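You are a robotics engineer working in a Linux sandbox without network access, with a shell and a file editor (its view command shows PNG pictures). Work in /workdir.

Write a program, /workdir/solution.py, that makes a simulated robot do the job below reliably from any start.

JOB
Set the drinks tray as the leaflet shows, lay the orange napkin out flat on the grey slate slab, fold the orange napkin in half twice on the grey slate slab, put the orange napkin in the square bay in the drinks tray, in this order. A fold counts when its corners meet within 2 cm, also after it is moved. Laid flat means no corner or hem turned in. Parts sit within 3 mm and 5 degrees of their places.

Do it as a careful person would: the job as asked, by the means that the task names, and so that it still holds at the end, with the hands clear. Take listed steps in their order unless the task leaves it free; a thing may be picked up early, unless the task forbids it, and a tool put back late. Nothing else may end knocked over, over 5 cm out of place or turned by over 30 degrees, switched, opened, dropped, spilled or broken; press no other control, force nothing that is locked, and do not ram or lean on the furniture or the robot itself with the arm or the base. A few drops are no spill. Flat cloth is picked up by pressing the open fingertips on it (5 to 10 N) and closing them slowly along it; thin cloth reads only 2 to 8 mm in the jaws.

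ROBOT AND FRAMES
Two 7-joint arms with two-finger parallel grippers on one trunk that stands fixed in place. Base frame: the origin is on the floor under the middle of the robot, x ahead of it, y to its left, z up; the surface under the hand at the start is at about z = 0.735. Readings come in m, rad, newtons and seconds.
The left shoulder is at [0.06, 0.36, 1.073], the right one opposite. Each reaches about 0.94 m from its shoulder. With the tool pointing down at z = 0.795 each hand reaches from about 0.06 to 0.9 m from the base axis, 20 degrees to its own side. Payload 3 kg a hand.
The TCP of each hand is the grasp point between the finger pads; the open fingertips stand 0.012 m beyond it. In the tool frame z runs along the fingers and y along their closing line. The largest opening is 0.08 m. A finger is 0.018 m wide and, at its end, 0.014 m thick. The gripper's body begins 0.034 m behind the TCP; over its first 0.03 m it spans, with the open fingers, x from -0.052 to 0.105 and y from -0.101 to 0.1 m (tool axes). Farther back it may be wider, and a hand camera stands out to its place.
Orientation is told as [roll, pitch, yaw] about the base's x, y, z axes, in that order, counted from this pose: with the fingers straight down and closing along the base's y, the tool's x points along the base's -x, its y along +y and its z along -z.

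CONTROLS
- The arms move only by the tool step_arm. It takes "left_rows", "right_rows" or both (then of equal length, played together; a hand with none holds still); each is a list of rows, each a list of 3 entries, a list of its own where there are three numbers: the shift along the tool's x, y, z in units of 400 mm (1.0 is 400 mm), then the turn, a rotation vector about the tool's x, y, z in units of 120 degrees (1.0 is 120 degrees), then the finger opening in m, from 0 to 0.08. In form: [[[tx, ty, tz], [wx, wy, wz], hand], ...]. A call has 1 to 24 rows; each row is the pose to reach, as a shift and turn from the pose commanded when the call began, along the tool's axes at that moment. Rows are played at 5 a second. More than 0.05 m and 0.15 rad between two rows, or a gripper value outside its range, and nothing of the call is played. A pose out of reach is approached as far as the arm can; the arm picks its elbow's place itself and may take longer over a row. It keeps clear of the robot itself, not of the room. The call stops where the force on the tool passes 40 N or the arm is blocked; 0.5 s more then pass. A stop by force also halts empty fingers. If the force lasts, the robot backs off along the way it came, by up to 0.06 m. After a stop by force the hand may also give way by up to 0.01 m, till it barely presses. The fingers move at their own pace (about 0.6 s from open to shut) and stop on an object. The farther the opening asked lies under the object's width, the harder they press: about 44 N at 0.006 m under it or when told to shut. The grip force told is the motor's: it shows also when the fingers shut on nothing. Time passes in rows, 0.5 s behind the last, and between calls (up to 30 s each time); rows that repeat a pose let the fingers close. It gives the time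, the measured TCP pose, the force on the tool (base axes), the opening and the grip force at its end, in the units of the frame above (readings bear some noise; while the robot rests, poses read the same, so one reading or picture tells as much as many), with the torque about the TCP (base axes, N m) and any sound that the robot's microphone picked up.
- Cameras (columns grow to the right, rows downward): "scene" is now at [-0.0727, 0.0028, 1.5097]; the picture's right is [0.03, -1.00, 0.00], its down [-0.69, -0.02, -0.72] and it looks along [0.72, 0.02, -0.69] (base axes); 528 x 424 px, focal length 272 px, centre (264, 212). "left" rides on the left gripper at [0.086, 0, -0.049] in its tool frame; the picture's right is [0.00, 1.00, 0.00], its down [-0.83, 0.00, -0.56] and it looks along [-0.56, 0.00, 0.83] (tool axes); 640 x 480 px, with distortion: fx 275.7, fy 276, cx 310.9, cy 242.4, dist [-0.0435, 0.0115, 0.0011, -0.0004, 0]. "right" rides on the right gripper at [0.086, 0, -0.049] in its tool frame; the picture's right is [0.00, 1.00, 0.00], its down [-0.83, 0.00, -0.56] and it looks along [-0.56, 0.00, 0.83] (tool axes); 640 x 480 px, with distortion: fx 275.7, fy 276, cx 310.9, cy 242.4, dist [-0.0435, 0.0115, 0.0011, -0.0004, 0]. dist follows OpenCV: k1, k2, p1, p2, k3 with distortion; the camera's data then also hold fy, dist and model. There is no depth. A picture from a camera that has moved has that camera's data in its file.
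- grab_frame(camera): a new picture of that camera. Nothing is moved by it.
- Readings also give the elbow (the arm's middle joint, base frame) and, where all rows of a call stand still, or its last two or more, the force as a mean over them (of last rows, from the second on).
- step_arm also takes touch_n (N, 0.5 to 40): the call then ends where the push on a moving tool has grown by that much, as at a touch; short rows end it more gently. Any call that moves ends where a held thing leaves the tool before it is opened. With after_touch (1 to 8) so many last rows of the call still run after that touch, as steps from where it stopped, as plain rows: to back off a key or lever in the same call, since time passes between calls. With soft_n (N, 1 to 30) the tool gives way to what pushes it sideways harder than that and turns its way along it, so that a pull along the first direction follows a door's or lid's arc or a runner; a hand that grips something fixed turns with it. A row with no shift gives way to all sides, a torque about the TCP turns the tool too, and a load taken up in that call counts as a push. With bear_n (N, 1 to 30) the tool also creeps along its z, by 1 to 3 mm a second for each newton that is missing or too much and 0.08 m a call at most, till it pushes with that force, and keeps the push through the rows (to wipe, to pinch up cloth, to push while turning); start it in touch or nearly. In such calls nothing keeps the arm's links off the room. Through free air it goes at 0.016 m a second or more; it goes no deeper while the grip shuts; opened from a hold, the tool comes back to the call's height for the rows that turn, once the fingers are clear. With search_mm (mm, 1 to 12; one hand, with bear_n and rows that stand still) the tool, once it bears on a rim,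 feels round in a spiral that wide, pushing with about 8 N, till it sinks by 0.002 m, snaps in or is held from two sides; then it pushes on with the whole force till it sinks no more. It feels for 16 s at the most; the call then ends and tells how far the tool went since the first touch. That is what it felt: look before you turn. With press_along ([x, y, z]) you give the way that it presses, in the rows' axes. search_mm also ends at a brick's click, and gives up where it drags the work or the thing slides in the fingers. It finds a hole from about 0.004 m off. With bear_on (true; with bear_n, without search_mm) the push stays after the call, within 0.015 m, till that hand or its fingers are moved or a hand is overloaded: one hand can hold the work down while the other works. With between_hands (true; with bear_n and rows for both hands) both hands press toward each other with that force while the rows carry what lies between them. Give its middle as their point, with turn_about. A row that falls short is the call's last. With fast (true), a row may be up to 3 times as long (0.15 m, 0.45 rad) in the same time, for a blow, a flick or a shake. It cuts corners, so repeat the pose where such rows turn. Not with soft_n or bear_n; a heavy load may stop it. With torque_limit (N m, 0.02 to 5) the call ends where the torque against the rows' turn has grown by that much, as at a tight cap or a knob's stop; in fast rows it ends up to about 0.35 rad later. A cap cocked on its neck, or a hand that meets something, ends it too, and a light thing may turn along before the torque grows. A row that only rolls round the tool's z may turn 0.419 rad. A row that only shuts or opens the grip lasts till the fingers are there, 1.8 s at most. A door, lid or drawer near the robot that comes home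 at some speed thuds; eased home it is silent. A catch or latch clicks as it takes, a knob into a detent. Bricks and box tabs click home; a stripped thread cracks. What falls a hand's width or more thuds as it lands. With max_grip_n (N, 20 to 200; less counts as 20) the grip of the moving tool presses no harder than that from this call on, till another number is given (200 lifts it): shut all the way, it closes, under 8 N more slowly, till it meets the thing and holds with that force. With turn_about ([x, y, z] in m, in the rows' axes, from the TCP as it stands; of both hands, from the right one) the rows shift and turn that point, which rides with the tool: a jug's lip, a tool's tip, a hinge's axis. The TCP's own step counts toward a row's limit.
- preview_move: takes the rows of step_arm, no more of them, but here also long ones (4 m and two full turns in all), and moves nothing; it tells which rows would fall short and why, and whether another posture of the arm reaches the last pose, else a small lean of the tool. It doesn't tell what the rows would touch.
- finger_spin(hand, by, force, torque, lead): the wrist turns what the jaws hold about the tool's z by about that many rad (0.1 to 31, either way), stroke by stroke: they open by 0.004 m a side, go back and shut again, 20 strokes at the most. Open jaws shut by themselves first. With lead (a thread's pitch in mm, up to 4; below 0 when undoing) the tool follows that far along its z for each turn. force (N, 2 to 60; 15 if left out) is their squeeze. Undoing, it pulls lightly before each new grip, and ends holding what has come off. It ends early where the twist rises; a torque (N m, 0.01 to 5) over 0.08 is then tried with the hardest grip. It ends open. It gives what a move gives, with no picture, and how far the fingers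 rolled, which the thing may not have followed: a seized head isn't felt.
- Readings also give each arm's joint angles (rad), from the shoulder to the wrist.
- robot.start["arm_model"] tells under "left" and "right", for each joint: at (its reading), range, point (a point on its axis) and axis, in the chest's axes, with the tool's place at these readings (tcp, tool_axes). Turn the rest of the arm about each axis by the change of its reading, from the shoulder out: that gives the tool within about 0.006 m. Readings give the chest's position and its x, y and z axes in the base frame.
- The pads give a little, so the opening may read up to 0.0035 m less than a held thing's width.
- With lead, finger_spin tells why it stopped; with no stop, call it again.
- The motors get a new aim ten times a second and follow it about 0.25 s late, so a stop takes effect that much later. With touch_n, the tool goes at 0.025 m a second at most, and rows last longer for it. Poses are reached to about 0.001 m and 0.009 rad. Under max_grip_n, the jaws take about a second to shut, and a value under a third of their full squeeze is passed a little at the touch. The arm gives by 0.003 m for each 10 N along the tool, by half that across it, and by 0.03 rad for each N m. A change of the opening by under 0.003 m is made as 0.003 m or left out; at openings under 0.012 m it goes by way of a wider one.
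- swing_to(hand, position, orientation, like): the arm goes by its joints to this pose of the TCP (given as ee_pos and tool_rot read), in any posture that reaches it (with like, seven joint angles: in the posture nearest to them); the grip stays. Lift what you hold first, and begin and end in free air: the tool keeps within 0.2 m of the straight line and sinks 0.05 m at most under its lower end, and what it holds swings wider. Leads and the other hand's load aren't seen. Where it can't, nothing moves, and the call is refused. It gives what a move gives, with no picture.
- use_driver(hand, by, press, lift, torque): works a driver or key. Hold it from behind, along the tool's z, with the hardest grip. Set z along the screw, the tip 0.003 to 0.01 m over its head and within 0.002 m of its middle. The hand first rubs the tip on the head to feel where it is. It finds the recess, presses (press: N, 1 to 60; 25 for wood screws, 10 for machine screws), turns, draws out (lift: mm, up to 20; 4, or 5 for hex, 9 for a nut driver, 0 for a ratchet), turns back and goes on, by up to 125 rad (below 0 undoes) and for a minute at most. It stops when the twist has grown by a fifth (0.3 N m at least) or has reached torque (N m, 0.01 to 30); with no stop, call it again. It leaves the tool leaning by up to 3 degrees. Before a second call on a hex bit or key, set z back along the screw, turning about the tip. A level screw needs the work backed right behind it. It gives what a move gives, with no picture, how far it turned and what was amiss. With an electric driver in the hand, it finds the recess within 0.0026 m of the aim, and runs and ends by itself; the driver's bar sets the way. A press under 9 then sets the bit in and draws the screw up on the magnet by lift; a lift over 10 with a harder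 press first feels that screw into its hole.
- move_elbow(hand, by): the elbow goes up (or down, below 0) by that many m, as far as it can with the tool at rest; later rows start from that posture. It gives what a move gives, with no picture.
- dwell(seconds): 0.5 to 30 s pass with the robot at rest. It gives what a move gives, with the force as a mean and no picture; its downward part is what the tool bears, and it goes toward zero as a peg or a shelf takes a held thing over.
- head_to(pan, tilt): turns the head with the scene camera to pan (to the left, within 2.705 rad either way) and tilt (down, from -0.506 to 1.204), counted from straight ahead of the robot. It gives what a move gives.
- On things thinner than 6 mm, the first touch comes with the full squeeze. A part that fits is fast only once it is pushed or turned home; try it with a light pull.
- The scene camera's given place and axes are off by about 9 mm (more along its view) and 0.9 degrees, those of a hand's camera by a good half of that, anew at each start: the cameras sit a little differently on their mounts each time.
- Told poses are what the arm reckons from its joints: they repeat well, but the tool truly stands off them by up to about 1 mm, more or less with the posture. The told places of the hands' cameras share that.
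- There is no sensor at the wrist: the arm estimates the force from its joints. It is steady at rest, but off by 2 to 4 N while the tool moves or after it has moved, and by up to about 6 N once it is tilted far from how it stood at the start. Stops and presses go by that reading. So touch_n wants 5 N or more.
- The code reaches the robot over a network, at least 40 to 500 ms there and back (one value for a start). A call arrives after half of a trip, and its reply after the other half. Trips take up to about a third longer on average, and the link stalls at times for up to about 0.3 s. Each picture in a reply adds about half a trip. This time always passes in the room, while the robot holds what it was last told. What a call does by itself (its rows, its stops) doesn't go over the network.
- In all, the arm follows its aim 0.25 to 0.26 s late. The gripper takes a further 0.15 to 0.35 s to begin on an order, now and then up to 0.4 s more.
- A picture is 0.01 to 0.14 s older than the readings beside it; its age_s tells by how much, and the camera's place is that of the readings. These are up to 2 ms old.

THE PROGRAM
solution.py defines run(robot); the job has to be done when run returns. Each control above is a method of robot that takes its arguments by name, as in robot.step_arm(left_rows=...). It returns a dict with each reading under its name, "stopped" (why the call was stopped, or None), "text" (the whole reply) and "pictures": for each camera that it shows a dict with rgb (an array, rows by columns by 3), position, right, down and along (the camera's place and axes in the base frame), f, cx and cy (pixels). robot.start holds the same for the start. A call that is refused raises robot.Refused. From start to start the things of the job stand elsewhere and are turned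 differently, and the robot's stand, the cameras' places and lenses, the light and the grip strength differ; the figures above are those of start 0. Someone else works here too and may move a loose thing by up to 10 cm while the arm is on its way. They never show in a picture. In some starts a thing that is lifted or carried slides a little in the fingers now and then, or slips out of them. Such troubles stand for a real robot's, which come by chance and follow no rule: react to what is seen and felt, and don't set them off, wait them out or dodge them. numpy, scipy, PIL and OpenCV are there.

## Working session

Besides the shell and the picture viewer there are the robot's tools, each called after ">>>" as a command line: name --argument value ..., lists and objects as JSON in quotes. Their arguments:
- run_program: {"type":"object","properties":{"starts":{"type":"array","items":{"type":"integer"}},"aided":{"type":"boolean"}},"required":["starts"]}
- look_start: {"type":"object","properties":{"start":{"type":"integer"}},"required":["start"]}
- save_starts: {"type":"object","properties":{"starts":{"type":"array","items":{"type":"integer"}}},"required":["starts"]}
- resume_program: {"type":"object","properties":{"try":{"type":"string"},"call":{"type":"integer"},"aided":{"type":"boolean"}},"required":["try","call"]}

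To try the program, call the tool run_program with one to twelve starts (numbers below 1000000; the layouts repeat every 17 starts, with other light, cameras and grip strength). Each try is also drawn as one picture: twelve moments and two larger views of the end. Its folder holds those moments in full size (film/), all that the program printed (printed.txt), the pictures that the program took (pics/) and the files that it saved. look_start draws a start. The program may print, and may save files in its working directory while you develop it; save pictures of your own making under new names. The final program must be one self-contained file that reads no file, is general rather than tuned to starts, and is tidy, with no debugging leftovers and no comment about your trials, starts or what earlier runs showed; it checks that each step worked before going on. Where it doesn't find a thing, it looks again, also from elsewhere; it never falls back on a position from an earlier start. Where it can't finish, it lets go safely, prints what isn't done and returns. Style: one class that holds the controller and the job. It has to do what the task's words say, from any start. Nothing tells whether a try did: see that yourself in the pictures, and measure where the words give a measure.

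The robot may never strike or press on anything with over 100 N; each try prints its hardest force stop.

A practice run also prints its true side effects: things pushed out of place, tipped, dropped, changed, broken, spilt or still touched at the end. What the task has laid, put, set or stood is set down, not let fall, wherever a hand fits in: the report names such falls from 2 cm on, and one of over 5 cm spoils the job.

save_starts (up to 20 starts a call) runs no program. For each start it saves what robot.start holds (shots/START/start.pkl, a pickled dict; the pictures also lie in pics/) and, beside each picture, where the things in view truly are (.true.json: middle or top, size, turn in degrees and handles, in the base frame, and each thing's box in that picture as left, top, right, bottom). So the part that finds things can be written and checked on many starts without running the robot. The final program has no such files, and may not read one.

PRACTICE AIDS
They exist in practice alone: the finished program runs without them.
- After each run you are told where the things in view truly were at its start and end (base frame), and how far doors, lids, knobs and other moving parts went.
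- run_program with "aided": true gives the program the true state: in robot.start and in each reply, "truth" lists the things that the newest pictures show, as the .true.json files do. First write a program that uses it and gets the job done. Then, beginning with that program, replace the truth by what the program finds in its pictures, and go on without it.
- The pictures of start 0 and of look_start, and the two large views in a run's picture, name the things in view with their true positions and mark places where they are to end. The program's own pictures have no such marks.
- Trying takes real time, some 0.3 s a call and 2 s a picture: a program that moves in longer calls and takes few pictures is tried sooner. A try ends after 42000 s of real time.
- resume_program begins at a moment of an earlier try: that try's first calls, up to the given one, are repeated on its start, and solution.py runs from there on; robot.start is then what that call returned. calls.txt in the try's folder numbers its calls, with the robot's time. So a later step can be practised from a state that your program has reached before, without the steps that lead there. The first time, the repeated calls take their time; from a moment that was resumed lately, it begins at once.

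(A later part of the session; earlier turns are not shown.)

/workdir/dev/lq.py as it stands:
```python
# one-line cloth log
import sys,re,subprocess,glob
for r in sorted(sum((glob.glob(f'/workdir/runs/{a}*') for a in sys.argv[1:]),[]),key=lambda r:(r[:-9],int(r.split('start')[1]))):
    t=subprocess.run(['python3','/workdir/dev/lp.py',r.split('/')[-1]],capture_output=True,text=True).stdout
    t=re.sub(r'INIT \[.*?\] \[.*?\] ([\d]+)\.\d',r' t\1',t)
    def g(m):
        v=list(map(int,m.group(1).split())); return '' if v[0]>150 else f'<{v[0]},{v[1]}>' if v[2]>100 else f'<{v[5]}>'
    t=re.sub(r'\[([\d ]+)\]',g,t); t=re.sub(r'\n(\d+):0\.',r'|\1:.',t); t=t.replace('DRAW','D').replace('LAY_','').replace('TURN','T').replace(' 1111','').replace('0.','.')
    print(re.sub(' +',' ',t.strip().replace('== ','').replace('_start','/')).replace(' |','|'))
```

View /workdir/v/a.png

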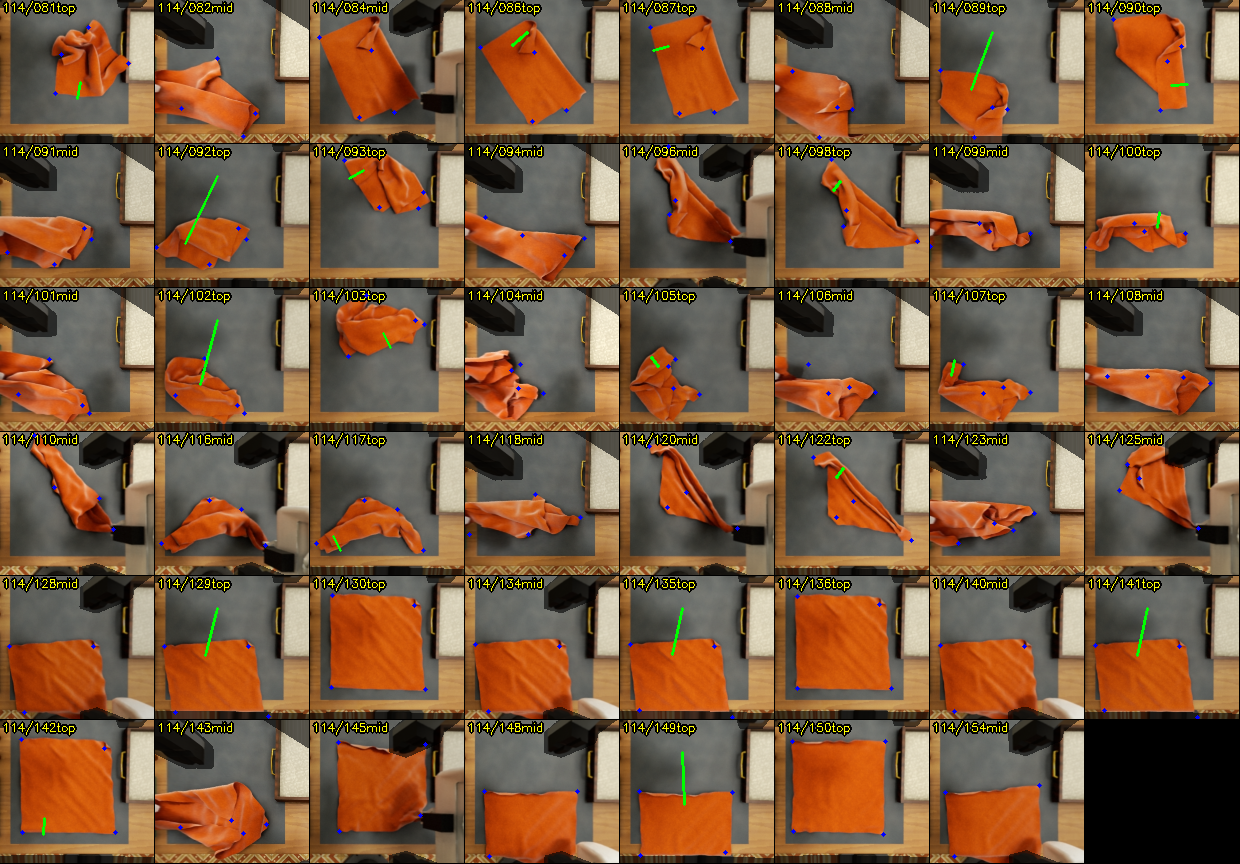

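```bash
cd /workdir; cat dev/t_dec.py; for h in left right; do python3 dev/t_dec.py 040 1 $h | cut -c1-200; done
```

```text
# decomposition of the landing error: argv = prefix, fold no., hand
exec(open('/workdir/dev/off.py').read())
import json
np.set_printoptions(precision=0)
F=int(sys.argv[2]); H=sys.argv[3]; rows=[]
f2=lambda a:'(%3d,%3d)'%tuple(np.round(1e3*a[:2]))
print('run   goal-L1   grip(y,depth) tip-goal  L1 moved  top-tip@down  settles  final  turn')
for r in G(sys.argv[1]+'_start*'):
    L=open(r+'/log.txt').read().split('\n')
    S=[(i,l) for i,l in enumerate(L) if l.startswith('SHOT') and 'open' in l]
    for i,l in enumerate(L):
        if not l.startswith('REL down left'): continue
        k=max(n for n,(a,_) in enumerate(S) if a<i)
        if k+1>=len(S) or (float(S[k+1][1].split()[5])<.4)!=(F==2): continue
        def get(n):
            j,v=full(glob.glob(r+'/%03d*.pkl'%int(S[n][1].split()[1]))[0]); j.__dict__.update({k:x for k,x in pickle.load(open(r+'/state.pk','rb')).items() if k in('slab','stage')})
            return j,v,np.array(truth([v],'napkin')[0]['own_corners'])
        g={}
        for h,n in (('left',k-2),('right',k-1)):
            j,v,A=get(n); j.look=lambda c:v
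            try: g[h]=j.far_corner(h,np.array([j.slab[0,0]+.138,j.pose(h)[0][1]+SIDE[h]*.012]))
            except Mishap: g[h]=np.zeros(2)
        j,v,D=get(k); p,a=j.pose(H); tip=p+.012*a[:,2]; E=get(k+1)[2]
        if F==1:
            side=[n for n in range(4) if abs(D[n,1]-tip[1])<.06]; lo,top=sorted(side,key=lambda n:A[n,2])
        else:
            n=k
            while float(S[n][1].split()[5])<.85: n-=1
            C=get(n)[2]; lo,top=sorted(np.argsort(C[:,0])[2:],key=lambda i:C[i,1])
        rel=(D[top]-tip)@a*[1,1,-1]
        row=[g[H]-A[lo,:2],rel[[0,2]],tip[:2]-g[H],(E[lo]-A[lo])[:2],(D[top]-tip)[:2],(E[top]-D[top])[:2],(E[top]-E[lo])[:2]]; rows.append(row)
        print(r[-3:],*map(f2,row),'%.2f'%bearing(-across(g['left']-g['right'])),'w%d'%(1e3*length(g['left']-g['right'])),'tilt %.2f'%np.arcsin(a[0,2]),'Rtilt %.2f'%np.arcsin(j.pose('right')[1][0,2]))
print('avg',*map(f2,np.mean(rows,0))); print(' sd',*map(f2,np.std(rows,0)))
run   goal-L1   grip(y,depth) tip-goal  L1 moved  top-tip@down  settles  final  turn
106 ( -1,  1) (  1, 25) (-21,-10) (  7,  2) (  0,  1) ( 27,  1) ( -2, -9) -0.01 w263 tilt -0.00 Rtilt 0.01
108 (  0,  0) (  6, 13) (-21,-10) (  1,  0) ( -4,  5) ( 23, -1) ( -3, -6) 0.02 w264 tilt -0.00 Rtilt 0.30
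109 (  8, 17) (  9, 18) (-23,-11) (  2,  2) (  1,  9) ( 24,  0) (  8, 13) -0.00 w266 tilt -0.00 Rtilt 0.00
110 ( -1,  2) ( 10, 22) (-21,-11) (  3,  1) ( -1, 10) ( 29, -6) (  3, -7) 0.00 w264 tilt -0.01 Rtilt 0.10
110 (  1, -5) (  2,  6) (-20,-10) (  4,  1) ( -1,  2) ( 22,  6) ( -2, -8) -0.00 w259 tilt -0.00 Rtilt 0.08
111 ( -3,  4) (  9, 22) (-21, -9) (  7,  3) (  1,  8) ( 26, -1) ( -5, -1) 0.00 w259 tilt 0.00 Rtilt 0.06
111 ( -3,  2) ( 11, 19) (-21,-12) (  6,  1) (  2, 11) ( 23, -2) ( -5, -2) -0.00 w267 tilt -0.01 Rtilt 0.04
112 (  1,  5) (  8, 23) (-21, -9) (  6,  1) (  0,  8) ( 26, -1) ( -1,  1) -0.02 w262 tilt 0.00 Rtilt 0.01
112 ( -1,  0) ( 13, 18) (-21, -9) ( 15,  1) (  0, 13) ( 23, -3) (-15,  0) -0.02 w257 tilt 0.01 Rtilt 0.01
113 ( -3,  1) ( 11, 17) (-20,-10) ( 13,  0) (  1, 11) ( 24, -4) (-11, -1) -0.00 w260 tilt 0.00 Rtilt 0.00
115 ( -3,  3) ( 11, 24) (-20,-11) (  4,  2) (  0, 11) ( 21, -1) ( -5,  0) 0.00 w262 tilt 0.00 Rtilt -0.00
117 ( -2,  4) (  8, 21) (-20, -9) (  0,  1) (  1,  8) ( 22, -3) (  0, -1) -0.04 w264 tilt -0.00 Rtilt 0.01
avg ( -1,  3) (  8, 19) (-21,-10) (  6,  1) (  0,  8) ( 24, -1) ( -3, -2)
 sd (  3,  5) (  3,  5) (  1,  1) (  4,  1) (  1,  3) (  2,  3) (  6,  6)
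run   goal-L1   grip(y,depth) tip-goal  L1 moved  top-tip@down  settles  final  turn
106 ( -2, -4) ( 30, 22) (-20, 26) (  1,  3) (  3,-34) ( 21,  3) (  1,-12) -0.01 w263 tilt 0.01 Rtilt 0.01
108 ( -3, -1) ( 28, 17) (-24, 26) (  0,  0) (-10,-31) ( 25,  0) (-12, -7) 0.02 w264 tilt 0.30 Rtilt 0.30
109 ( -1, -1) ( 13, 15) (-25, 27) (  3,  1) ( -1,-16) ( 25,  4) ( -4, 13) -0.00 w266 tilt 0.00 Rtilt 0.00
110 (  1, -1) ( 26, 24) (-24, 26) (  2,  0) (  1,-31) ( 26,  0) (  2, -6) 0.00 w264 tilt 0.10 Rtilt 0.10
110 ( -1, -4) ( 15, 25) (-24, 25) (  1, -1) ( -2,-20) ( 26, -4) ( -2, -2) -0.00 w259 tilt 0.08 Rtilt 0.08
111 (  1, -1) ( 25,  7) (-25, 25) (  0,  0) ( -4,-26) ( 17,  2) (-11,  0) 0.00 w259 tilt 0.06 Rtilt 0.06
111 (  0,  0) ( 29, 19) (-25, 28) (  4,  4) ( -4,-32) ( 27,  6) ( -5, -2) -0.00 w267 tilt 0.04 Rtilt 0.04
112 ( -4,  1) ( 24, 25) (-23, 26) (  0,  2) ( -3,-29) ( 28,  1) ( -1, -3) -0.02 w262 tilt 0.01 Rtilt 0.01
112 ( -2,  5) ( 24, 21) (-23, 27) (  7,  5) (  6,-29) ( 21, -1) ( -4, -3) -0.02 w257 tilt 0.01 Rtilt 0.01
113 ( -1, -3) ( 27, 20) (-23, 26) ( -1,  0) (  4,-31) ( 17,  2) ( -1, -6) -0.00 w260 tilt 0.00 Rtilt 0.00
115 (  0, -3) ( 26, 22) (-25, 25) (  4,  3) (  1,-31) ( 23,  3) ( -5, -9) 0.00 w262 tilt -0.00 Rtilt -0.00
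117 (  1,  0) ( 11, 26) (-21, 28) (  2, -1) (  0,-17) ( 32, -4) ( 10,  8) -0.04 w264 tilt 0.01 Rtilt 0.01
avg ( -1, -1) ( 23, 20) (-23, 26) (  2,  1) ( -1,-27) ( 24,  1) ( -3, -2)
 sd (  2,  2) (  6,  5) (  2,  1) (  2,  2) (  4,  6) (  4,  3) (  6,  7)
```

```bash
cd /workdir && for h in left right; do python3 dev/t_dec.py 040 2 $h | cut -c1-200; done; cat dev/xp.py | cut -c1-220
```

```text
run   goal-L1   grip(y,depth) tip-goal  L1 moved  top-tip@down  settles  final  turn
106 ( 11,  4) (  7, 26) (-27, -9) (  5,  0) (  0, 10) ( 26,  1) (  5,  6) -0.02 w131 tilt -0.00 Rtilt 0.01
108 (  8, -2) (  3, 24) (-26,-11) (  6, -1) ( -1,  5) ( 31,  4) (  5, -3) 0.13 w127 tilt 0.01 Rtilt 0.28
109 (  0,  2) (  2, 16) (-26, -9) (  5, -1) ( -1,  4) ( 24, -3) ( -7, -5) 0.08 w129 tilt 0.01 Rtilt -0.01
110 (  9, -3) (  8, 21) (-26,-14) ( 12, -1) ( -1, 10) ( 26,  2) ( -3, -4) 0.11 w131 tilt 0.01 Rtilt 0.09
110 ( 11, -3) (  4, 23) (-27,-12) (  5,  1) ( -1,  7) ( 25,  3) (  3, -6) 0.09 w135 tilt 0.01 Rtilt 0.05
111 (  3,  2) (  2, 28) (-28, -9) (  5,  0) (  1,  5) ( 27,  6) ( -2,  4) 0.04 w133 tilt -0.00 Rtilt -0.02
111 (  4, -2) (  8, 28) (-26,-14) (  5,  1) (  0, 11) ( 25,  3) ( -1, -3) 0.11 w138 tilt 0.01 Rtilt 0.02
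112 (  3,  1) (  5, 22) (-26,-12) ( 10, -3) ( -2,  8) ( 28,  2) ( -7,  2) 0.12 w130 tilt 0.01 Rtilt -0.02
112 (  5,  1) (  1, 23) (-28, -6) (  6,  8) ( -1,  3) ( 24, 13) ( -5,  3) -0.02 w132 tilt 0.00 Rtilt -0.00
113 (  4, -1) (  0, 24) (-24, -8) (  4,  7) (  1,  3) ( 23,  7) ( -1, -6) 0.09 w130 tilt 0.01 Rtilt -0.02
115 (  8,  1) (  4, 22) (-29, -8) (  3,  0) ( -1,  7) ( 28,  0) (  4, -1) 0.05 w124 tilt 0.01 Rtilt -0.01
117 (  6,  1) (  3, 22) (-25,-11) (  6,  3) ( -1,  6) ( 26,  5) (  0, -3) 0.17 w123 tilt 0.02 Rtilt -0.02
avg (  6,  0) (  4, 23) (-26,-10) (  6,  1) (  0,  7) ( 26,  4) ( -1, -1)
 sd (  3,  2) (  3,  3) (  1,  2) (  2,  3) (  1,  3) (  2,  4) (  4,  4)
run   goal-L1   grip(y,depth) tip-goal  L1 moved  top-tip@down  settles  final  turn
106 (  9,-127) (-122, -6) (-31, 13) (  5,  0) (  6,120) ( 26,  1) (  5,  6) -0.02 w131 tilt 0.01 Rtilt 0.01
108 ( 24,-129) (-113,-10) (-32,  8) (  6, -1) (-12,112) ( 31,  4) (  5, -3) 0.13 w127 tilt 0.28 Rtilt 0.28
109 ( 11,-127) (-115,-12) (-35,  9) (  5, -1) ( -2,115) ( 24, -3) ( -7, -5) 0.08 w129 tilt -0.01 Rtilt -0.01
110 ( 24,-134) (-117,-12) (-36, 10) ( 12, -1) ( -5,117) ( 26,  2) ( -3, -4) 0.11 w131 tilt 0.09 Rtilt 0.09
110 ( 23,-137) (-120, -9) (-34, 11) (  5,  1) ( -6,118) ( 25,  3) (  3, -6) 0.09 w135 tilt 0.05 Rtilt 0.05
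111 (  7,-131) (-119, -3) (-30, 13) (  5,  0) ( -2,117) ( 27,  6) ( -2,  4) 0.04 w133 tilt -0.02 Rtilt -0.02
111 ( 19,-140) (-125, -5) (-34, 12) (  5,  1) ( -6,123) ( 25,  3) ( -1, -3) 0.11 w138 tilt 0.02 Rtilt 0.02
112 ( 19,-129) (-119, -7) (-33, 10) ( 10, -3) (-11,116) ( 28,  2) ( -7,  2) 0.12 w130 tilt -0.02 Rtilt -0.02
112 (  4,-131) (-119, -9) (-30, 12) (  6,  8) (  4,117) ( 24, 13) ( -5,  3) -0.02 w132 tilt -0.00 Rtilt -0.00
113 ( 15,-131) (-118, -5) (-33,  9) (  4,  7) ( -2,116) ( 23,  7) ( -1, -6) 0.09 w130 tilt -0.02 Rtilt -0.02
115 ( 15,-124) (-115, -6) (-33, 10) (  3,  0) ( -3,113) ( 28,  0) (  4, -1) 0.05 w124 tilt -0.01 Rtilt -0.01
117 ( 27,-121) (-113, -8) (-35,  5) (  6,  3) (-13,111) ( 26,  5) (  0, -3) 0.17 w123 tilt -0.02 Rtilt -0.02
avg ( 16,-130) (-118, -8) (-33, 10) (  6,  1) ( -4,116) ( 26,  4) ( -1, -1)
 sd (  7,  5) (  3,  3) (  2,  2) (  2,  3) (  5,  3) (  2,  4) (  4,  4)
import glob,traceback
class XP(X):
    def look(s,c):
        v=super().look(c)
        if s.slab is not None: s.ntop=s.n; s.tell(s.tag)
        return v
    def tell(s,tag):
        try:
            n=s.nap(); C=s.corners()
            print('SHOT',s.n,tag,s.state['time_s'],'open',n['lies_open'],'top',n['top_z'],np.round((C-[0,0,TABLE])*1e3).astype(int).tolist(),'sides',np.round(length(C-np.roll(C,1,0))*1e3))
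        except Exception as e: print('SHOT',s.n,tag,'no truth')
    def mark(s,a,b):
        f=glob.glob(f'{s.ntop:03d}*.pkl')[0]; d=pickle.load(open(f,'rb')); d.setdefault('marks',[]).append((a,b)); pickle.dump(d,open(f,'wb'))
    def survey_napkin(s):
        s.tag='top'; n=super().survey_napkin(); s.tag='mid'
        print(f'NAP {n.share:.2f}',n.whole.astype(int),np.round(length(n.sides)*1e3).astype(int)); return n
    def pinch(s,h,spot,axes,*a):
        if axes is not None: d=axes[:2,1]*s.opening[h]/2; s.mark(spot-d,spot+d)
        try: super().pinch(h,spot,axes,*a)
        finally: s.log('pinch',h)
    def drag(s,a,b,*k): s.mark(a,b); super().drag(a,b,*k)
    def hang(s,*a):
        r=super().hang(*a); print(f'SPAN {r:.3f}'); return r
    ROUNDS=24; ntop=0
    def study(s,cams):
        n=s.ntop; s.tag='study'
        for c in cams: s.look(c)
        s.tag='mid'; s.ntop=n
    def corner_below(s,*a):
        s.tag='low'
        try: return super().corner_below(*a)
        finally: s.tag='mid'
    def gaps(s,m):
        C=s.corners(); D=length(C[:,None]-C[None]); print('GAPS',m,np.sort(np.round(D[np.triu_indices(4,1)]*1e3).astype(int)))
    def note(s,m):
        if isinstance(m,Exception): print('MISHAP',m,[f.name for f in traceback.extract_tb(m.__traceback__)][1:],s.state['time_s'])
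        else: print('NOTE',*m)
    def find_slab(s,v):
        super().find_slab(v); print('INIT',s.slab.ravel(),s.stage,s.state['time_s']); s.keep()
    def prepare(s):
        try: s.set_tray()
        except Unfinished as e: print('TRAY',e); raise
        s.tag='start'; s.find_slab(s.view_from_above(np.array([0.69,s.tray[1]+0.37])))
        print('INIT',s.slab.ravel(),s.stage,s.state['time_s']); s.keep()
    KEEP=('mount','white','tray','parts','leaflet','heap','slab','stage')
    def keep(s): pickle.dump({k:getattr(s,k) for k in s.KEEP},open('state.pk','wb'))
    @classmethod
    def resume(cls,robot,run):
        st=pickle.load(open(sorted(glob.glob(f'/workdir/runs/{run}/*.pkl'))[0],'rb'))['st']; st.update({k:v for k,v in robot.start.items() if k!='pictures'})
        st.update(robot.dwell(seconds=0.5))
        s=cls(SimpleNamespace(start=st)); s.robot=robot; s.__dict__.update(pickle.load(open(f'/workdir/runs/{run}/state.pk','rb'))); s.keep()
        s.opening={h:0.0 if s.width(h)<0.012 else min(0.08,s.width(h)) for h in HANDS}; print('INIT'); return s
def guarded(f):
    def run(robot):
        try: f(robot)
        except Exception: print('CRASH',traceback.format_exc()[-700:])
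    return run
```

```bash
cd /workdir && for r in 037 038 039; do python3 dev/lq.py $r | sed 's/ FOLD.*//' | cut -c1-330; done
```

```text
037/65 t542|92:.27 0001 OPEN p2.0 p1.7 S336 p2.0 S236|99:.79 D|100:.98 VAR B D|101:.97|103:.96 D|104:.99 TAKE p1.7 p2.0 S235|108:.77 D|109:.98 VAR C D|110:.98|112:.97 D 
113:1.0 TAKE p1.7 p2.0 S236|117:.78 D|118:.99|119:.98 VAR D D|120:.99|122:.97 D 
123:1.0 TAKE p1.7 p2.0 S236|127:.78 D|128:.98 VAR A
037/66 t431|79:.32 0101 OPEN p2.5 p1.9 S301 p1.9 S234|86:.61 D|87:.96 VAR A D|88:.95|90:.95 D|91:.97 TAKE p1.9 p1.9 S234|95:.78 D|96:.98 VAR B D|97:.97|99:.96 D|100:.97 TAKE p1.9 p1.9 S235|104:.74 D|105:.97 VAR C D|106:.95|108:.95 D|109:.98 0111 TAKE p2.2 p1.9 S230|113:.72 D|114:.97 0111|115:.97 VAR D
037/67 t806|128:.3 0001 OPEN p2.5 p1.9 S296 p1.9 S222|135:.74 0111 D|136:.95 D|137:.94 D|138:.95 VAR A D|139:.96 0111 !l(force) !r(force) MIS left scoop>arrival !l(force) !r(force)|140:.95 0111 D|141:.94 TAKE p1.5 p1.9 S222|145:.8 0111 D|146:.96 VAR B D|147:.96 0111 !l(force) !r(force)|149:.95 0111 D|150:.96 TAKE p2.2 p1.9 S223|
037/68 t539|83:.31 0101 OPEN p2.3 p1.7 S309 p2.0 S236|90:.8 1101 D|91:.96 1101 TAKE p1.7 p2.0 S236|95:.79 1101 D|96:.98 1101 TAKE p1.7 p2.0 S235|100:.8 1101 D|101:.98 1101 OPEN p2.0 p9.9 !l(lost) S254 MIS right lay>carry>pinches|105:.33 0000 OPEN p2.0 MIS right trail|107:.47 1000 D|108:.47 1000 OPEN p2.3 p2.3 S307 p2.3 S195|115:
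037/70 t575|82:.3 0010 OPEN p2.3 p2.1 S305 p1.9 S236|89:.77 D|90:.96 VAR A D|91:.94|93:.91 D|94:.95 TAKE p2.1 p2.1 S233|98:.76 D|99:.97 VAR B D|100:.95|102:.94 D|103:.98 TAKE p1.7 p2.3 S234|107:.74 D|108:.97 VAR C D|109:.95|111:.93 D|112:.97 TAKE p2.1 p2.3 S233|116:.76 D|117:.97|118:.98 VAR D
037/74 t553|87:.33 0011 OPEN p2.1 !r(arm) MIS right pinch_corner>hover>arrival !r(arm)|90:.41 0000 D|91:.41 1001 D|92:.43 1101 TAKE p.0 p.0 p.0 MIS right take_near_corners>pinch_corner|96:.42 0001 D|97:.41 1001 OPEN p2.1 p2.3 S284 p2.0 S236|104:.38 0011 OPEN p1.8 p2.2 S258 p1.6 S235|111:.58 0011 D|112:.86 1011 OPEN !l(lost) p2.1
037/80 t458|79:.42 0001 OPEN p2.3 p1.8 S302 p1.8 S228|86:.74 D|87:.96|88:.96 VAR D D|89:.95|91:.95 D|92:.96 TAKE p1.8 p2.1 S233|96:.74 D|97:.96 VAR A D|98:.95|100:.94 D|101:.96 TAKE p1.8 p2.1 S234|105:.76 D|106:.96 VAR B D|107:.95|109:.95 D|110:.96 TAKE p1.8 p2.1 S232|114:.75 D|115:.96 VAR C
037/81 t555|82:.36 0001 OPEN p2.2 p2.2 S317 p1.7 S236|89:.78 D|90:.97 VAR A D|91:.96|93:.94 D|94:.98 TAKE p2.2 p1.9 S235|98:.77 D|99:.98 VAR B D|100:.95|102:.95 D|103:.98 TAKE p2.2 p1.9 S234|107:.77 D|108:.97 VAR C D|109:.94|111:.95 D|112:.98 TAKE p2.2 p1.9 S235|116:.79 D|117:.98|118:.97 VAR D
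038/82 t445|81:.27 0001 OPEN p2.1 p1.9 S334 p1.9 S235|88:.75 D|89:.98 1101 TAKE p2.2 p2.1 S236|93:.78 D|94:.98 1101 TAKE p2.2 p2.1 S236|98:.78 D|99:.98 1101 OPEN p2.1 p2.1 S240 p1.9 S236|106:.54|107:.54|108:.54 Not done: lay the napkin out flat, fold the napkin twice, put the napkin in the bay (the napkin is nowhere within reach
038/83 t500|93:.32 0101 OPEN p2.4 p2.2 S296 p1.4 S223|100:.69 D|101:.96 0111 TAKE p2.4 p1.9 S214|105:.72 D|106:.96 0111 TAKE p2.2 p1.9 S222|110:.71 D|111:.96
038/84 t644|100:.3 0001 OPEN p2.4 p1.8 S307 p1.8 S232|107:.61 D|108:.8 0111 OPEN p2.0 p2.2 S292 p1.6 S233|115:.57 D|116:.8 D|117:.81 D|118:.81 D|119:.8 OPEN p2.0 p1.4 S280 MIS pinch_corner>corner_below>corner_below|125:.54 0001 OPEN p2.2 p2.2 S274 p2.2 S236|132:.36|133:.36|134:.36 Not done: lay the napkin out flat, fold the napk
038/85 t528|85:.31 0101 OPEN p2.0 p1.7 S323 p2.2 S237|92:.79 D|93:.97
038/86 t420|79:.28 0001 OPEN p2.0 p1.2 S323 p2.0 S230|86:.76 1101 D|87:.96
038/87 t528|81:.3 0010 OPEN p2.5 p1.7 S311 p1.7 S225|88:.75 D|89:.97
038/88 t473|82:.33 0001 OPEN p2.4 p1.9 S279 p1.0 S236|89:.5|90:.5|91:.5 Not done: lay the napkin out flat, fold the napkin twice, put the napkin in the bay (the napkin is nowhere within reach) END
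038/89 t420|79:.4 1010 OPEN p2.0 p.0 p1.8 S271 MIS pinch_corner>corner_below>corner_below|86:.36 0001 OPEN p1.8 MIS right trail|88:.31 1100 OPEN p2.0 p2.0 S283 p2.0 S236|95:.62 D|96:.98 0111 TAKE p1.8 p2.0 S230|100:.79 D|101:.98
038/90 t633|101:.25 0001 OPEN p1.7 !r(lost) p1.8 S294 p2.0 S230|108:.75 D|109:.98
038/91 t630|99:.33 0111 OPEN p8.2 p2.0 S337 p2.0 S235|106:.71 D|107:.99
038/92 t437|78:.26 0101 OPEN p2.5 p1.8 S322 p2.0 S232|85:.72 D|86:.96
039/94 t627|99:.4 1010 OPEN p2.0 p1.7 S312 L.81 p2.0 S232 H.78 L.71|106:.7 D|107:.98
039/95 t440|79:.31 0001 OPEN p2.4 p1.6 S303 L.88 p1.9 S236 H.86 L.69|86:.72 D|87:.96
039/96 t488|80:.3 0101 OPEN p2.6 p2.1 S307 L.50 p2.1 S234 H.64 L.55|87:.57 D|88:.94
039/97 t418|79:.42 0001 OPEN p9.9 p1.9 S299 L.73 p1.9 S233 H.70 L.71|86:.72 D|87:.95 D|88:.96 D|89:.95 D|90:.95 D|91:.95 0111 TAKE p1.9 p1.9 S236 H.70 L.68|96:.69 D|97:.96 D|98:.95 D|99:.95 0111 TAKE p1.9 p1.9 S231 H.72 L.71|104:.71 D|105:.96
039/98 t530|84:.36 0001 OPEN p11.6 p1.9 S322 L.69 p1.9 S233 H.73 L.66|91:.71 D|92:.88 D|93:.92 D|94:.92 D|95:.9 D|96:.93 TAKE p1.6 p1.9 S234 H.88 L.77|101:.8 D|102:.98
039/99 t507|96:.27 0001 OPEN p1.9 p1.8 S337 L.71 p1.9 S236 H.86 L.72|103:.75 D|104:.97 1101 TAKE p1.9 p2.1 S237 H.87 L.74|109:.76 D|110:.97
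039/100 t466|79:.32 0101 OPEN p2.5 p2.0 S313 L.85 p2.0 S233 H.73 L.70|86:.74 D|87:.96
039/101 t703|108:.3 0001 OPEN p2.2 p1.9 S305 L.83 p1.9 S223 H.84 L.68|115:.71 D|116:.97
039/102 t771|119:.31 0101 OPEN p2.2 p1.8 S321 L.84 p2.0 S236 H.84 L.74|126:.78 D|127:.97
039/103 t509|91:.28 0001 OPEN p2.0 p2.0 S289 L.79 p1.7 S233 H.89 L.68|98:.69 1101 D|99:.95
039/104 t700|112:.3 0010 OPEN p2.5 p1.9 S310 L.81 p1.9 S235 H.77 L.72|120:.75 D|121:.97 1101 TAKE p2.2 p2.2 S231 H.84 L.66|126:.71 D|127:.97
039/105 t447|83:.33 0001 OPEN p2.3 p1.8 S294 L.82 p1.8 S231 H.82 L.68|90:.71 D|91:.96Traceback (most recent call last):
  File "/workdir/dev/lq.py", line 8, in <module>
    t=re.sub(r'\[([\d ]+)\]',g,t); t=re.sub(r'\n(\d+):0\.',r'|\1:.',t); t=t.replace('DRAW','D').replace('LAY_','').replace('TURN','T').replace(' 1111','').replace('0.','.')
    return _compile(pattern, flags).sub(repl, string, count)
           ~~~~~~~~~~~~~~~~~~~~~~~~~~~~^^^^^^^^^^^^^^^^^^^^^
  File "/workdir/dev/lq.py", line 7, in g
    v=list(map(int,m.group(1).split())); return '' if v[0]>150 else f'<{v[0]},{v[1]}>' if v[2]>100 else f'<{v[5]}>'
                                                                                          ~^^^
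IndexError: list index out of range
```

```bash
cd /workdir && cat dev/pv.py | cut -c1-200; cd runs; python3 ../dev/pv.py 3 1.1 040_start107/097*.pkl 040_start107/098*.pkl 040_start107/100*.pkl 040_start107/115*.pkl 040_start114/096*.pkl 040_start114/120*.pkl
```

```text
# pv.py cols mm/px files: sharpened plan views round the napkin with true corners
exec(open('/workdir/dev/off.py').read())
ims=[]
for f in sys.argv[3:]:
    j,v=full(f); T=truth([v],'napkin')[0]; C=np.array(T['corners']+T['own_corners']); m=float(sys.argv[2])/1000
    P=j.grid(C[:,:2].min(0)-0.025,C[:,:2].max(0)+0.025,m)[::-1,::-1]; c=j.plan_view(v,at(P,C[:,2].min()+0.002))[0]
    im=label(c+1.2*(c-cv2.GaussianBlur(c,(0,0),3)),f.split('/')[-2].replace('start','')+'/'+os.path.basename(f)[:3])
    for q in T['own_corners']: cv2.circle(im,tuple(((P[0,0]-q[:2])/m)[::-1].round().astype(int).tolist()),2,(0,0,255),-1)
    ims.append(im)
save(ims,int(sys.argv[1]))
```

View /workdir/v/a.png

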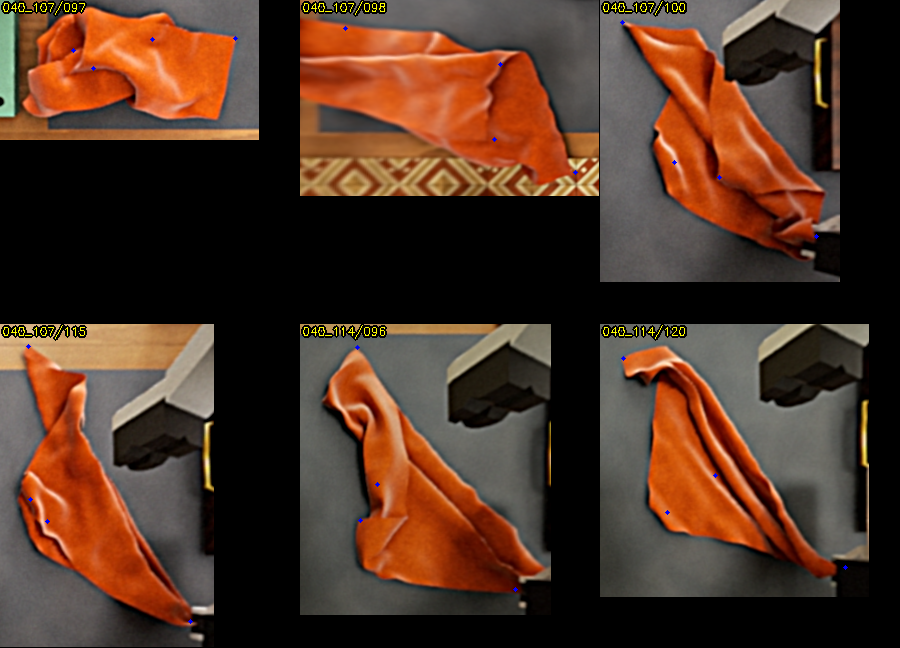

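```bash
cd /workdir && sed -i 's/(E\[lo\]-A\[lo\])\[:2\],(D\[top\]-tip)\[:2\],(E\[top\]-D\[top\])\[:2\]/(D[lo]-A[lo])[:2],(E[lo]-D[lo])[:2],(D[top]-tip)[:2],(E[top]-D[top]-E[lo]+D[lo])[:2]/; s/L1 moved  top/L1 landg  L1 wipe  top/' dev/t_dec.py && sed -i "s/,'w%d'.*$/,'z%d,%d'%(1e3*(A[lo,2]-TABLE),1e3*(E[top,2]-TABLE)))/" dev/t_dec.py && for h in left right; do for r in 039 040; do python3 dev/t_dec.py $r 1 $h | cut -c1-200; done; done;  python3 dev/t_dec.py 040 2 left | tail -2
```

```text
run   goal-L1   grip(y,depth) tip-goal  L1 landg  L1 wipe  top-tip@down  settles  final  turn
100 ( -3,  4) (  6, 24) (-27, -9) (  4,  1) (  0,  0) (  1,  6) ( 24, -4) ( -9, -5) -0.00 z1,12
101 (  2,  2) (  6, 23) (-27, -9) (  5,  1) ( -1,  1) (  0,  6) ( 27, -1) ( -3, -3) -0.03 z1,2
102 ( -3,  0) (  9, 24) (-25,-10) (  8,  3) (  0,  0) (  0,  9) ( 22,  2) (-14, -2) 0.00 z1,10
103 ( 11, 12) (  7, 23) (-27, -8) (  7,  5) (  0,  0) (  1,  7) ( 28, -6) (  5,  1) -0.05 z18,9
104 (  1,  4) ( 11, 21) (-24, -8) ( 10,  2) ( -1,  1) (  0, 11) ( 24, -3) ( -9,  1) -0.01 z3,9
105 (  3,  2) ( 10, 22) (-27, -8) (  5,  0) (  2,  0) (  1, 10) ( 26, -4) ( -2,  0) -0.03 z12,7
t94 ( -1,  3) (  9, 22) (-26, -9) (  4,  0) (  0,  0) (  0,  9) ( 25,  3) ( -5,  6) -0.05 z2,1
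t95 ( -1,  6) (  9, 23) (-26, -7) (  4,  1) (  0,  0) (  1,  9) ( 24, -1) ( -6,  6) -0.06 z2,2
t96 ( -2,  2) ( 10, 18) (-25, -9) ( 11, -2) (  1,  1) (  0, 10) ( 21,  0) (-17,  5) 0.00 z6,10
t97 ( -1,  7) ( 13, 18) (-25, -8) (  2,  0) (  0,  1) (  1, 13) ( 25, -5) ( -2,  8) -0.05 z1,1
t98 ( -2,  1) (  8, 24) (-26, -9) (  1,  0) (  0,  1) (  0,  8) ( 24,  3) ( -4,  3) -0.00 z2,8
t99 ( -5,  4) ( 12, 20) (-25,-10) (  2, -1) (  1,  2) (  0, 12) ( 22, -1) ( -9,  6) -0.03 z1,12
avg (  0,  4) (  9, 22) (-26, -9) (  5,  1) (  0,  1) (  0,  9) ( 24, -1) ( -6,  2)
 sd (  4,  3) (  2,  2) (  1,  1) (  3,  2) (  1,  1) (  0,  2) (  2,  3) (  6,  4)
run   goal-L1   grip(y,depth) tip-goal  L1 landg  L1 wipe  top-tip@down  settles  final  turn
106 ( -1,  1) (  1, 25) (-21,-10) (  7,  1) (  0,  1) (  0,  1) ( 27,  0) ( -2, -9) -0.01 z1,14
108 (  0,  0) (  6, 13) (-21,-10) (  1,  0) (  0,  0) ( -4,  5) ( 23, -1) ( -3, -6) 0.02 z1,16
109 (  8, 17) (  9, 18) (-23,-11) (  1,  1) (  1,  1) (  1,  9) ( 23, -1) (  8, 13) -0.00 z1,9
110 ( -1,  2) ( 10, 22) (-21,-11) (  3,  2) (  0, -1) ( -1, 10) ( 29, -5) (  3, -7) 0.00 z1,1
110 (  1, -5) (  2,  6) (-20,-10) (  5,  0) ( -1,  1) ( -1,  2) ( 23,  5) ( -2, -8) -0.00 z7,2
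111 ( -3,  4) (  9, 22) (-21, -9) (  7,  4) (  0, -1) (  1,  8) ( 26,  0) ( -5, -1) 0.00 z1,7
111 ( -3,  2) ( 11, 19) (-21,-12) (  5,  1) (  1,  0) (  2, 11) ( 22, -2) ( -5, -2) -0.00 z1,10
112 (  1,  5) (  8, 23) (-21, -9) (  6,  1) (  0,  0) (  0,  8) ( 26, -1) ( -1,  1) -0.02 z1,3
112 ( -1,  0) ( 13, 18) (-21, -9) ( 15,  1) (  0,  0) (  0, 13) ( 23, -3) (-15,  0) -0.02 z2,10
113 ( -3,  1) ( 11, 17) (-20,-10) ( 13,  1) (  0, -1) (  1, 11) ( 24, -3) (-11, -1) -0.00 z1,4
115 ( -3,  3) ( 11, 24) (-20,-11) (  4,  1) (  0,  1) (  0, 11) ( 21, -2) ( -5,  0) 0.00 z1,3
117 ( -2,  4) (  8, 21) (-20, -9) (  0,  1) (  0,  0) (  1,  8) ( 22, -3) (  0, -1) -0.04 z1,14
avg ( -1,  3) (  8, 19) (-21,-10) (  6,  1) (  0,  0) (  0,  8) ( 24, -1) ( -3, -2)
 sd (  3,  5) (  3,  5) (  1,  1) (  4,  1) (  0,  1) (  1,  3) (  2,  2) (  6,  6)
run   goal-L1   grip(y,depth) tip-goal  L1 landg  L1 wipe  top-tip@down  settles  final  turn
100 ( -1, -3) ( 11, 16) (-22,  9) (  1,  2) ( -1, -1) (  0,-15) ( 21,  3) ( -4, -8) -0.00 z1,9
101 ( -2,  0) (  3, 23) (-24, 10) ( -1,  1) (  0,  0) (  0, -8) ( 25, -2) (  0, -1) -0.03 z1,15
102 ( -2, -3) (  1, 24) (-27,  9) ( -1,  1) (  0,  0) ( -1, -7) ( 29, -2) (  0, -4) 0.00 z1,2
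103 (  2,  1) (  6, 13) (-25, 10) (  2,  0) (  0, -1) ( -1, -8) ( 25, -4) ( -1, -1) -0.05 z1,12
104 ( -2, -2) ( -3, 17) (-25,  9) (  0,  1) ( -1,  0) (  0, -1) ( 23, -7) ( -3, -2) -0.01 z1,5
105 ( -3, -3) ( -1, 21) (-24, 10) ( -6, -2) (  0, -1) (  0, -4) ( 22, -4) (  1,  1) -0.03 z1,10
t94 (  1, -1) ( -3,  6) (-25, 10) (  0, -1) (  0,  1) (  0,  2) ( 18,  3) ( -6, 15) -0.05 z2,17
t95 ( -1,  0) (  4, 24) (-24, 10) ( -1,  0) (  0,  0) ( -1,-10) ( 30, -2) (  5, -2) -0.06 z1,8
t96 ( -1, -1) (  2, 18) (-25,  9) (  2,  1) ( -2, -1) (  0, -6) ( 23, -3) ( -4, -2) 0.00 z1,8
t97 (  2, -4) (  5,  9) (-24, 11) (  5,  1) ( -2, -1) (  0, -7) ( 20, 10) ( -7,  9) -0.05 z1,19
t98 ( -2, -2) (  3, 17) (-24,  9) (  3,  0) (  0,  1) ( -3, -7) ( 33,  4) (  1,  4) -0.00 z1,2
t99 (  0, -1) (  5,  6) (-27, 10) (  2,  0) ( -1,  1) ( -1, -6) ( 22, 11) ( -7, 14) -0.03 z1,16
avg ( -1, -2) (  3, 16) (-25, 10) (  1,  0) ( -1,  0) ( -1, -6) ( 24,  1) ( -2,  2)
 sd (  2,  2) (  4,  6) (  1,  1) (  3,  1) (  1,  1) (  1,  4) (  4,  5) (  4,  7)
run   goal-L1   grip(y,depth) tip-goal  L1 landg  L1 wipe  top-tip@down  settles  final  turn
106 ( -2, -4) ( 30, 22) (-20, 26) (  1,  1) (  0,  2) (  3,-34) ( 21,  1) (  1,-12) -0.01 z1,5
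108 ( -3, -1) ( 28, 17) (-24, 26) (  0,  0) (  0,  0) (-10,-31) ( 25,  0) (-12, -7) 0.02 z1,16
109 ( -1, -1) ( 13, 15) (-25, 27) (  2,  0) (  1,  1) ( -1,-16) ( 24,  3) ( -4, 13) -0.00 z2,8
110 (  1, -1) ( 26, 24) (-24, 26) (  2,  1) (  0, -1) (  1,-31) ( 26,  1) (  2, -6) 0.00 z1,1
110 ( -1, -4) ( 15, 25) (-24, 25) (  1, -1) (  0,  0) ( -2,-20) ( 26, -4) ( -2, -2) -0.00 z1,4
111 (  1, -1) ( 25,  7) (-25, 25) (  0,  0) (  0,  0) ( -4,-26) ( 17,  2) (-11,  0) 0.00 z5,14
111 (  0,  0) ( 29, 19) (-25, 28) (  2,  5) (  2, -1) ( -4,-32) ( 25,  7) ( -5, -2) -0.00 z4,15
112 ( -4,  1) ( 24, 25) (-23, 26) (  0,  1) (  0,  1) ( -3,-29) ( 28,  0) ( -1, -3) -0.02 z1,12
112 ( -2,  5) ( 24, 21) (-23, 27) (  7,  6) (  0, -1) (  6,-29) ( 21,  0) ( -4, -3) -0.02 z1,5
113 ( -1, -3) ( 27, 20) (-23, 26) (  0,  1) ( -1, -1) (  4,-31) ( 18,  3) ( -1, -6) -0.00 z1,2
115 (  0, -3) ( 26, 22) (-25, 25) (  4,  2) (  0,  1) (  1,-31) ( 23,  2) ( -5, -9) 0.00 z1,12
117 (  1,  0) ( 11, 26) (-21, 28) (  2, -1) (  0,  0) (  0,-17) ( 32, -4) ( 10,  8) -0.04 z1,1
avg ( -1, -1) ( 23, 20) (-23, 26) (  2,  1) (  0,  0) ( -1,-27) ( 24,  1) ( -3, -2)
 sd (  2,  2) (  6,  5) (  2,  1) (  2,  2) (  1,  1) (  4,  6) (  4,  3) (  6,  7)
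avg (  6,  0) (  4, 23) (-26,-10) (  6,  1) (  0,  1) (  0,  7) ( 26,  3) ( -1, -1)
 sd (  3,  2) (  3,  3) (  1,  2) (  3,  2) (  1,  2) (  1,  3) (  2,  3) (  4,  4)
```

```bash
cd /workdir; cat dev/t_sc.py | cut -c1-200; python3 dev/t_sc.py 040 | cut -c1-200 | head -30
```

```text
# fold 1: corner before the scoop (overhang, z) and in the jaws after it
import glob,re,json,sys,numpy as np
for f in sorted(sum((glob.glob(f'/workdir/runs/{r}*/log.txt') for r in sys.argv[1:]),[])):
    T=[];P={};o=''
    for l in open(f):
        if l.startswith('SHOT') and ' top ' in l[:16] and 'open' in l: T.append((float(l.split()[5]),np.array(json.loads(l[l.index('[['):l.index(']]')+2]))))
        if l.startswith('REL shut') and T[-1][0]>.8:
            h=l.split()[2]; C=T[-1][1]; k=sorted(np.argsort(C[:,0])[:2],key=lambda i:C[i,1])[h=='left']
            o+=f' | {h[0]} flat z {T[-2][1][k,2]:2d} over {510-C[k,0]:2d} z {C[k,2]:3d} -> {l[l.index("["):].strip()[1:-1]:14s}'
            if h=='right': print(f.split('/')[-2][-2:],o); o=''
06  | l flat z  1 over 15 z -13 -> [2, 1, 25]     | r flat z  1 over  9 z  -5 -> [30, -5, 23]  
08  | l flat z  2 over 11 z -16 -> [5, -3, 13]    | r flat z  1 over  9 z -14 -> [29, -7, 16]  
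09  | l flat z  7 over 19 z  -9 -> [8, 0, 19]     | r flat z 10 over 13 z -15 -> [13, 0, 14]   
10  | l flat z 11 over 18 z  -2 -> [10, 0, 22]    | r flat z  5 over 18 z   4 -> [26, -2, 24]  
10  | l flat z 14 over 17 z  -1 -> [2, 0, 5]      | r flat z  2 over 18 z  -8 -> [16, 0, 25]   
11  | l flat z  1 over 11 z -13 -> [9, 2, 20]     | r flat z  1 over  6 z -19 -> [25, -4, 9]   
11  | l flat z  1 over  7 z -17 -> [11, 2, 17]    | r flat z  1 over  5 z -17 -> [27, -5, 22]  
12  | l flat z  5 over 19 z  -4 -> [7, 0, 23]     | r flat z  1 over 11 z -11 -> [24, -3, 25]  
12  | l flat z  5 over 16 z  -9 -> [13, 0, 18]    | r flat z  2 over 16 z   1 -> [26, -3, 22]  
13  | l flat z 11 over 16 z   0 -> [11, 0, 16]    | r flat z  7 over 13 z   6 -> [27, -1, 20]  
15  | l flat z  9 over 17 z   0 -> [11, 0, 24]    | r flat z  1 over 10 z -14 -> [25, 1, 22]   
17  | l flat z  1 over  8 z -14 -> [8, 0, 21]     | r flat z 15 over 17 z  -6 -> [11, 1, 25]   
```

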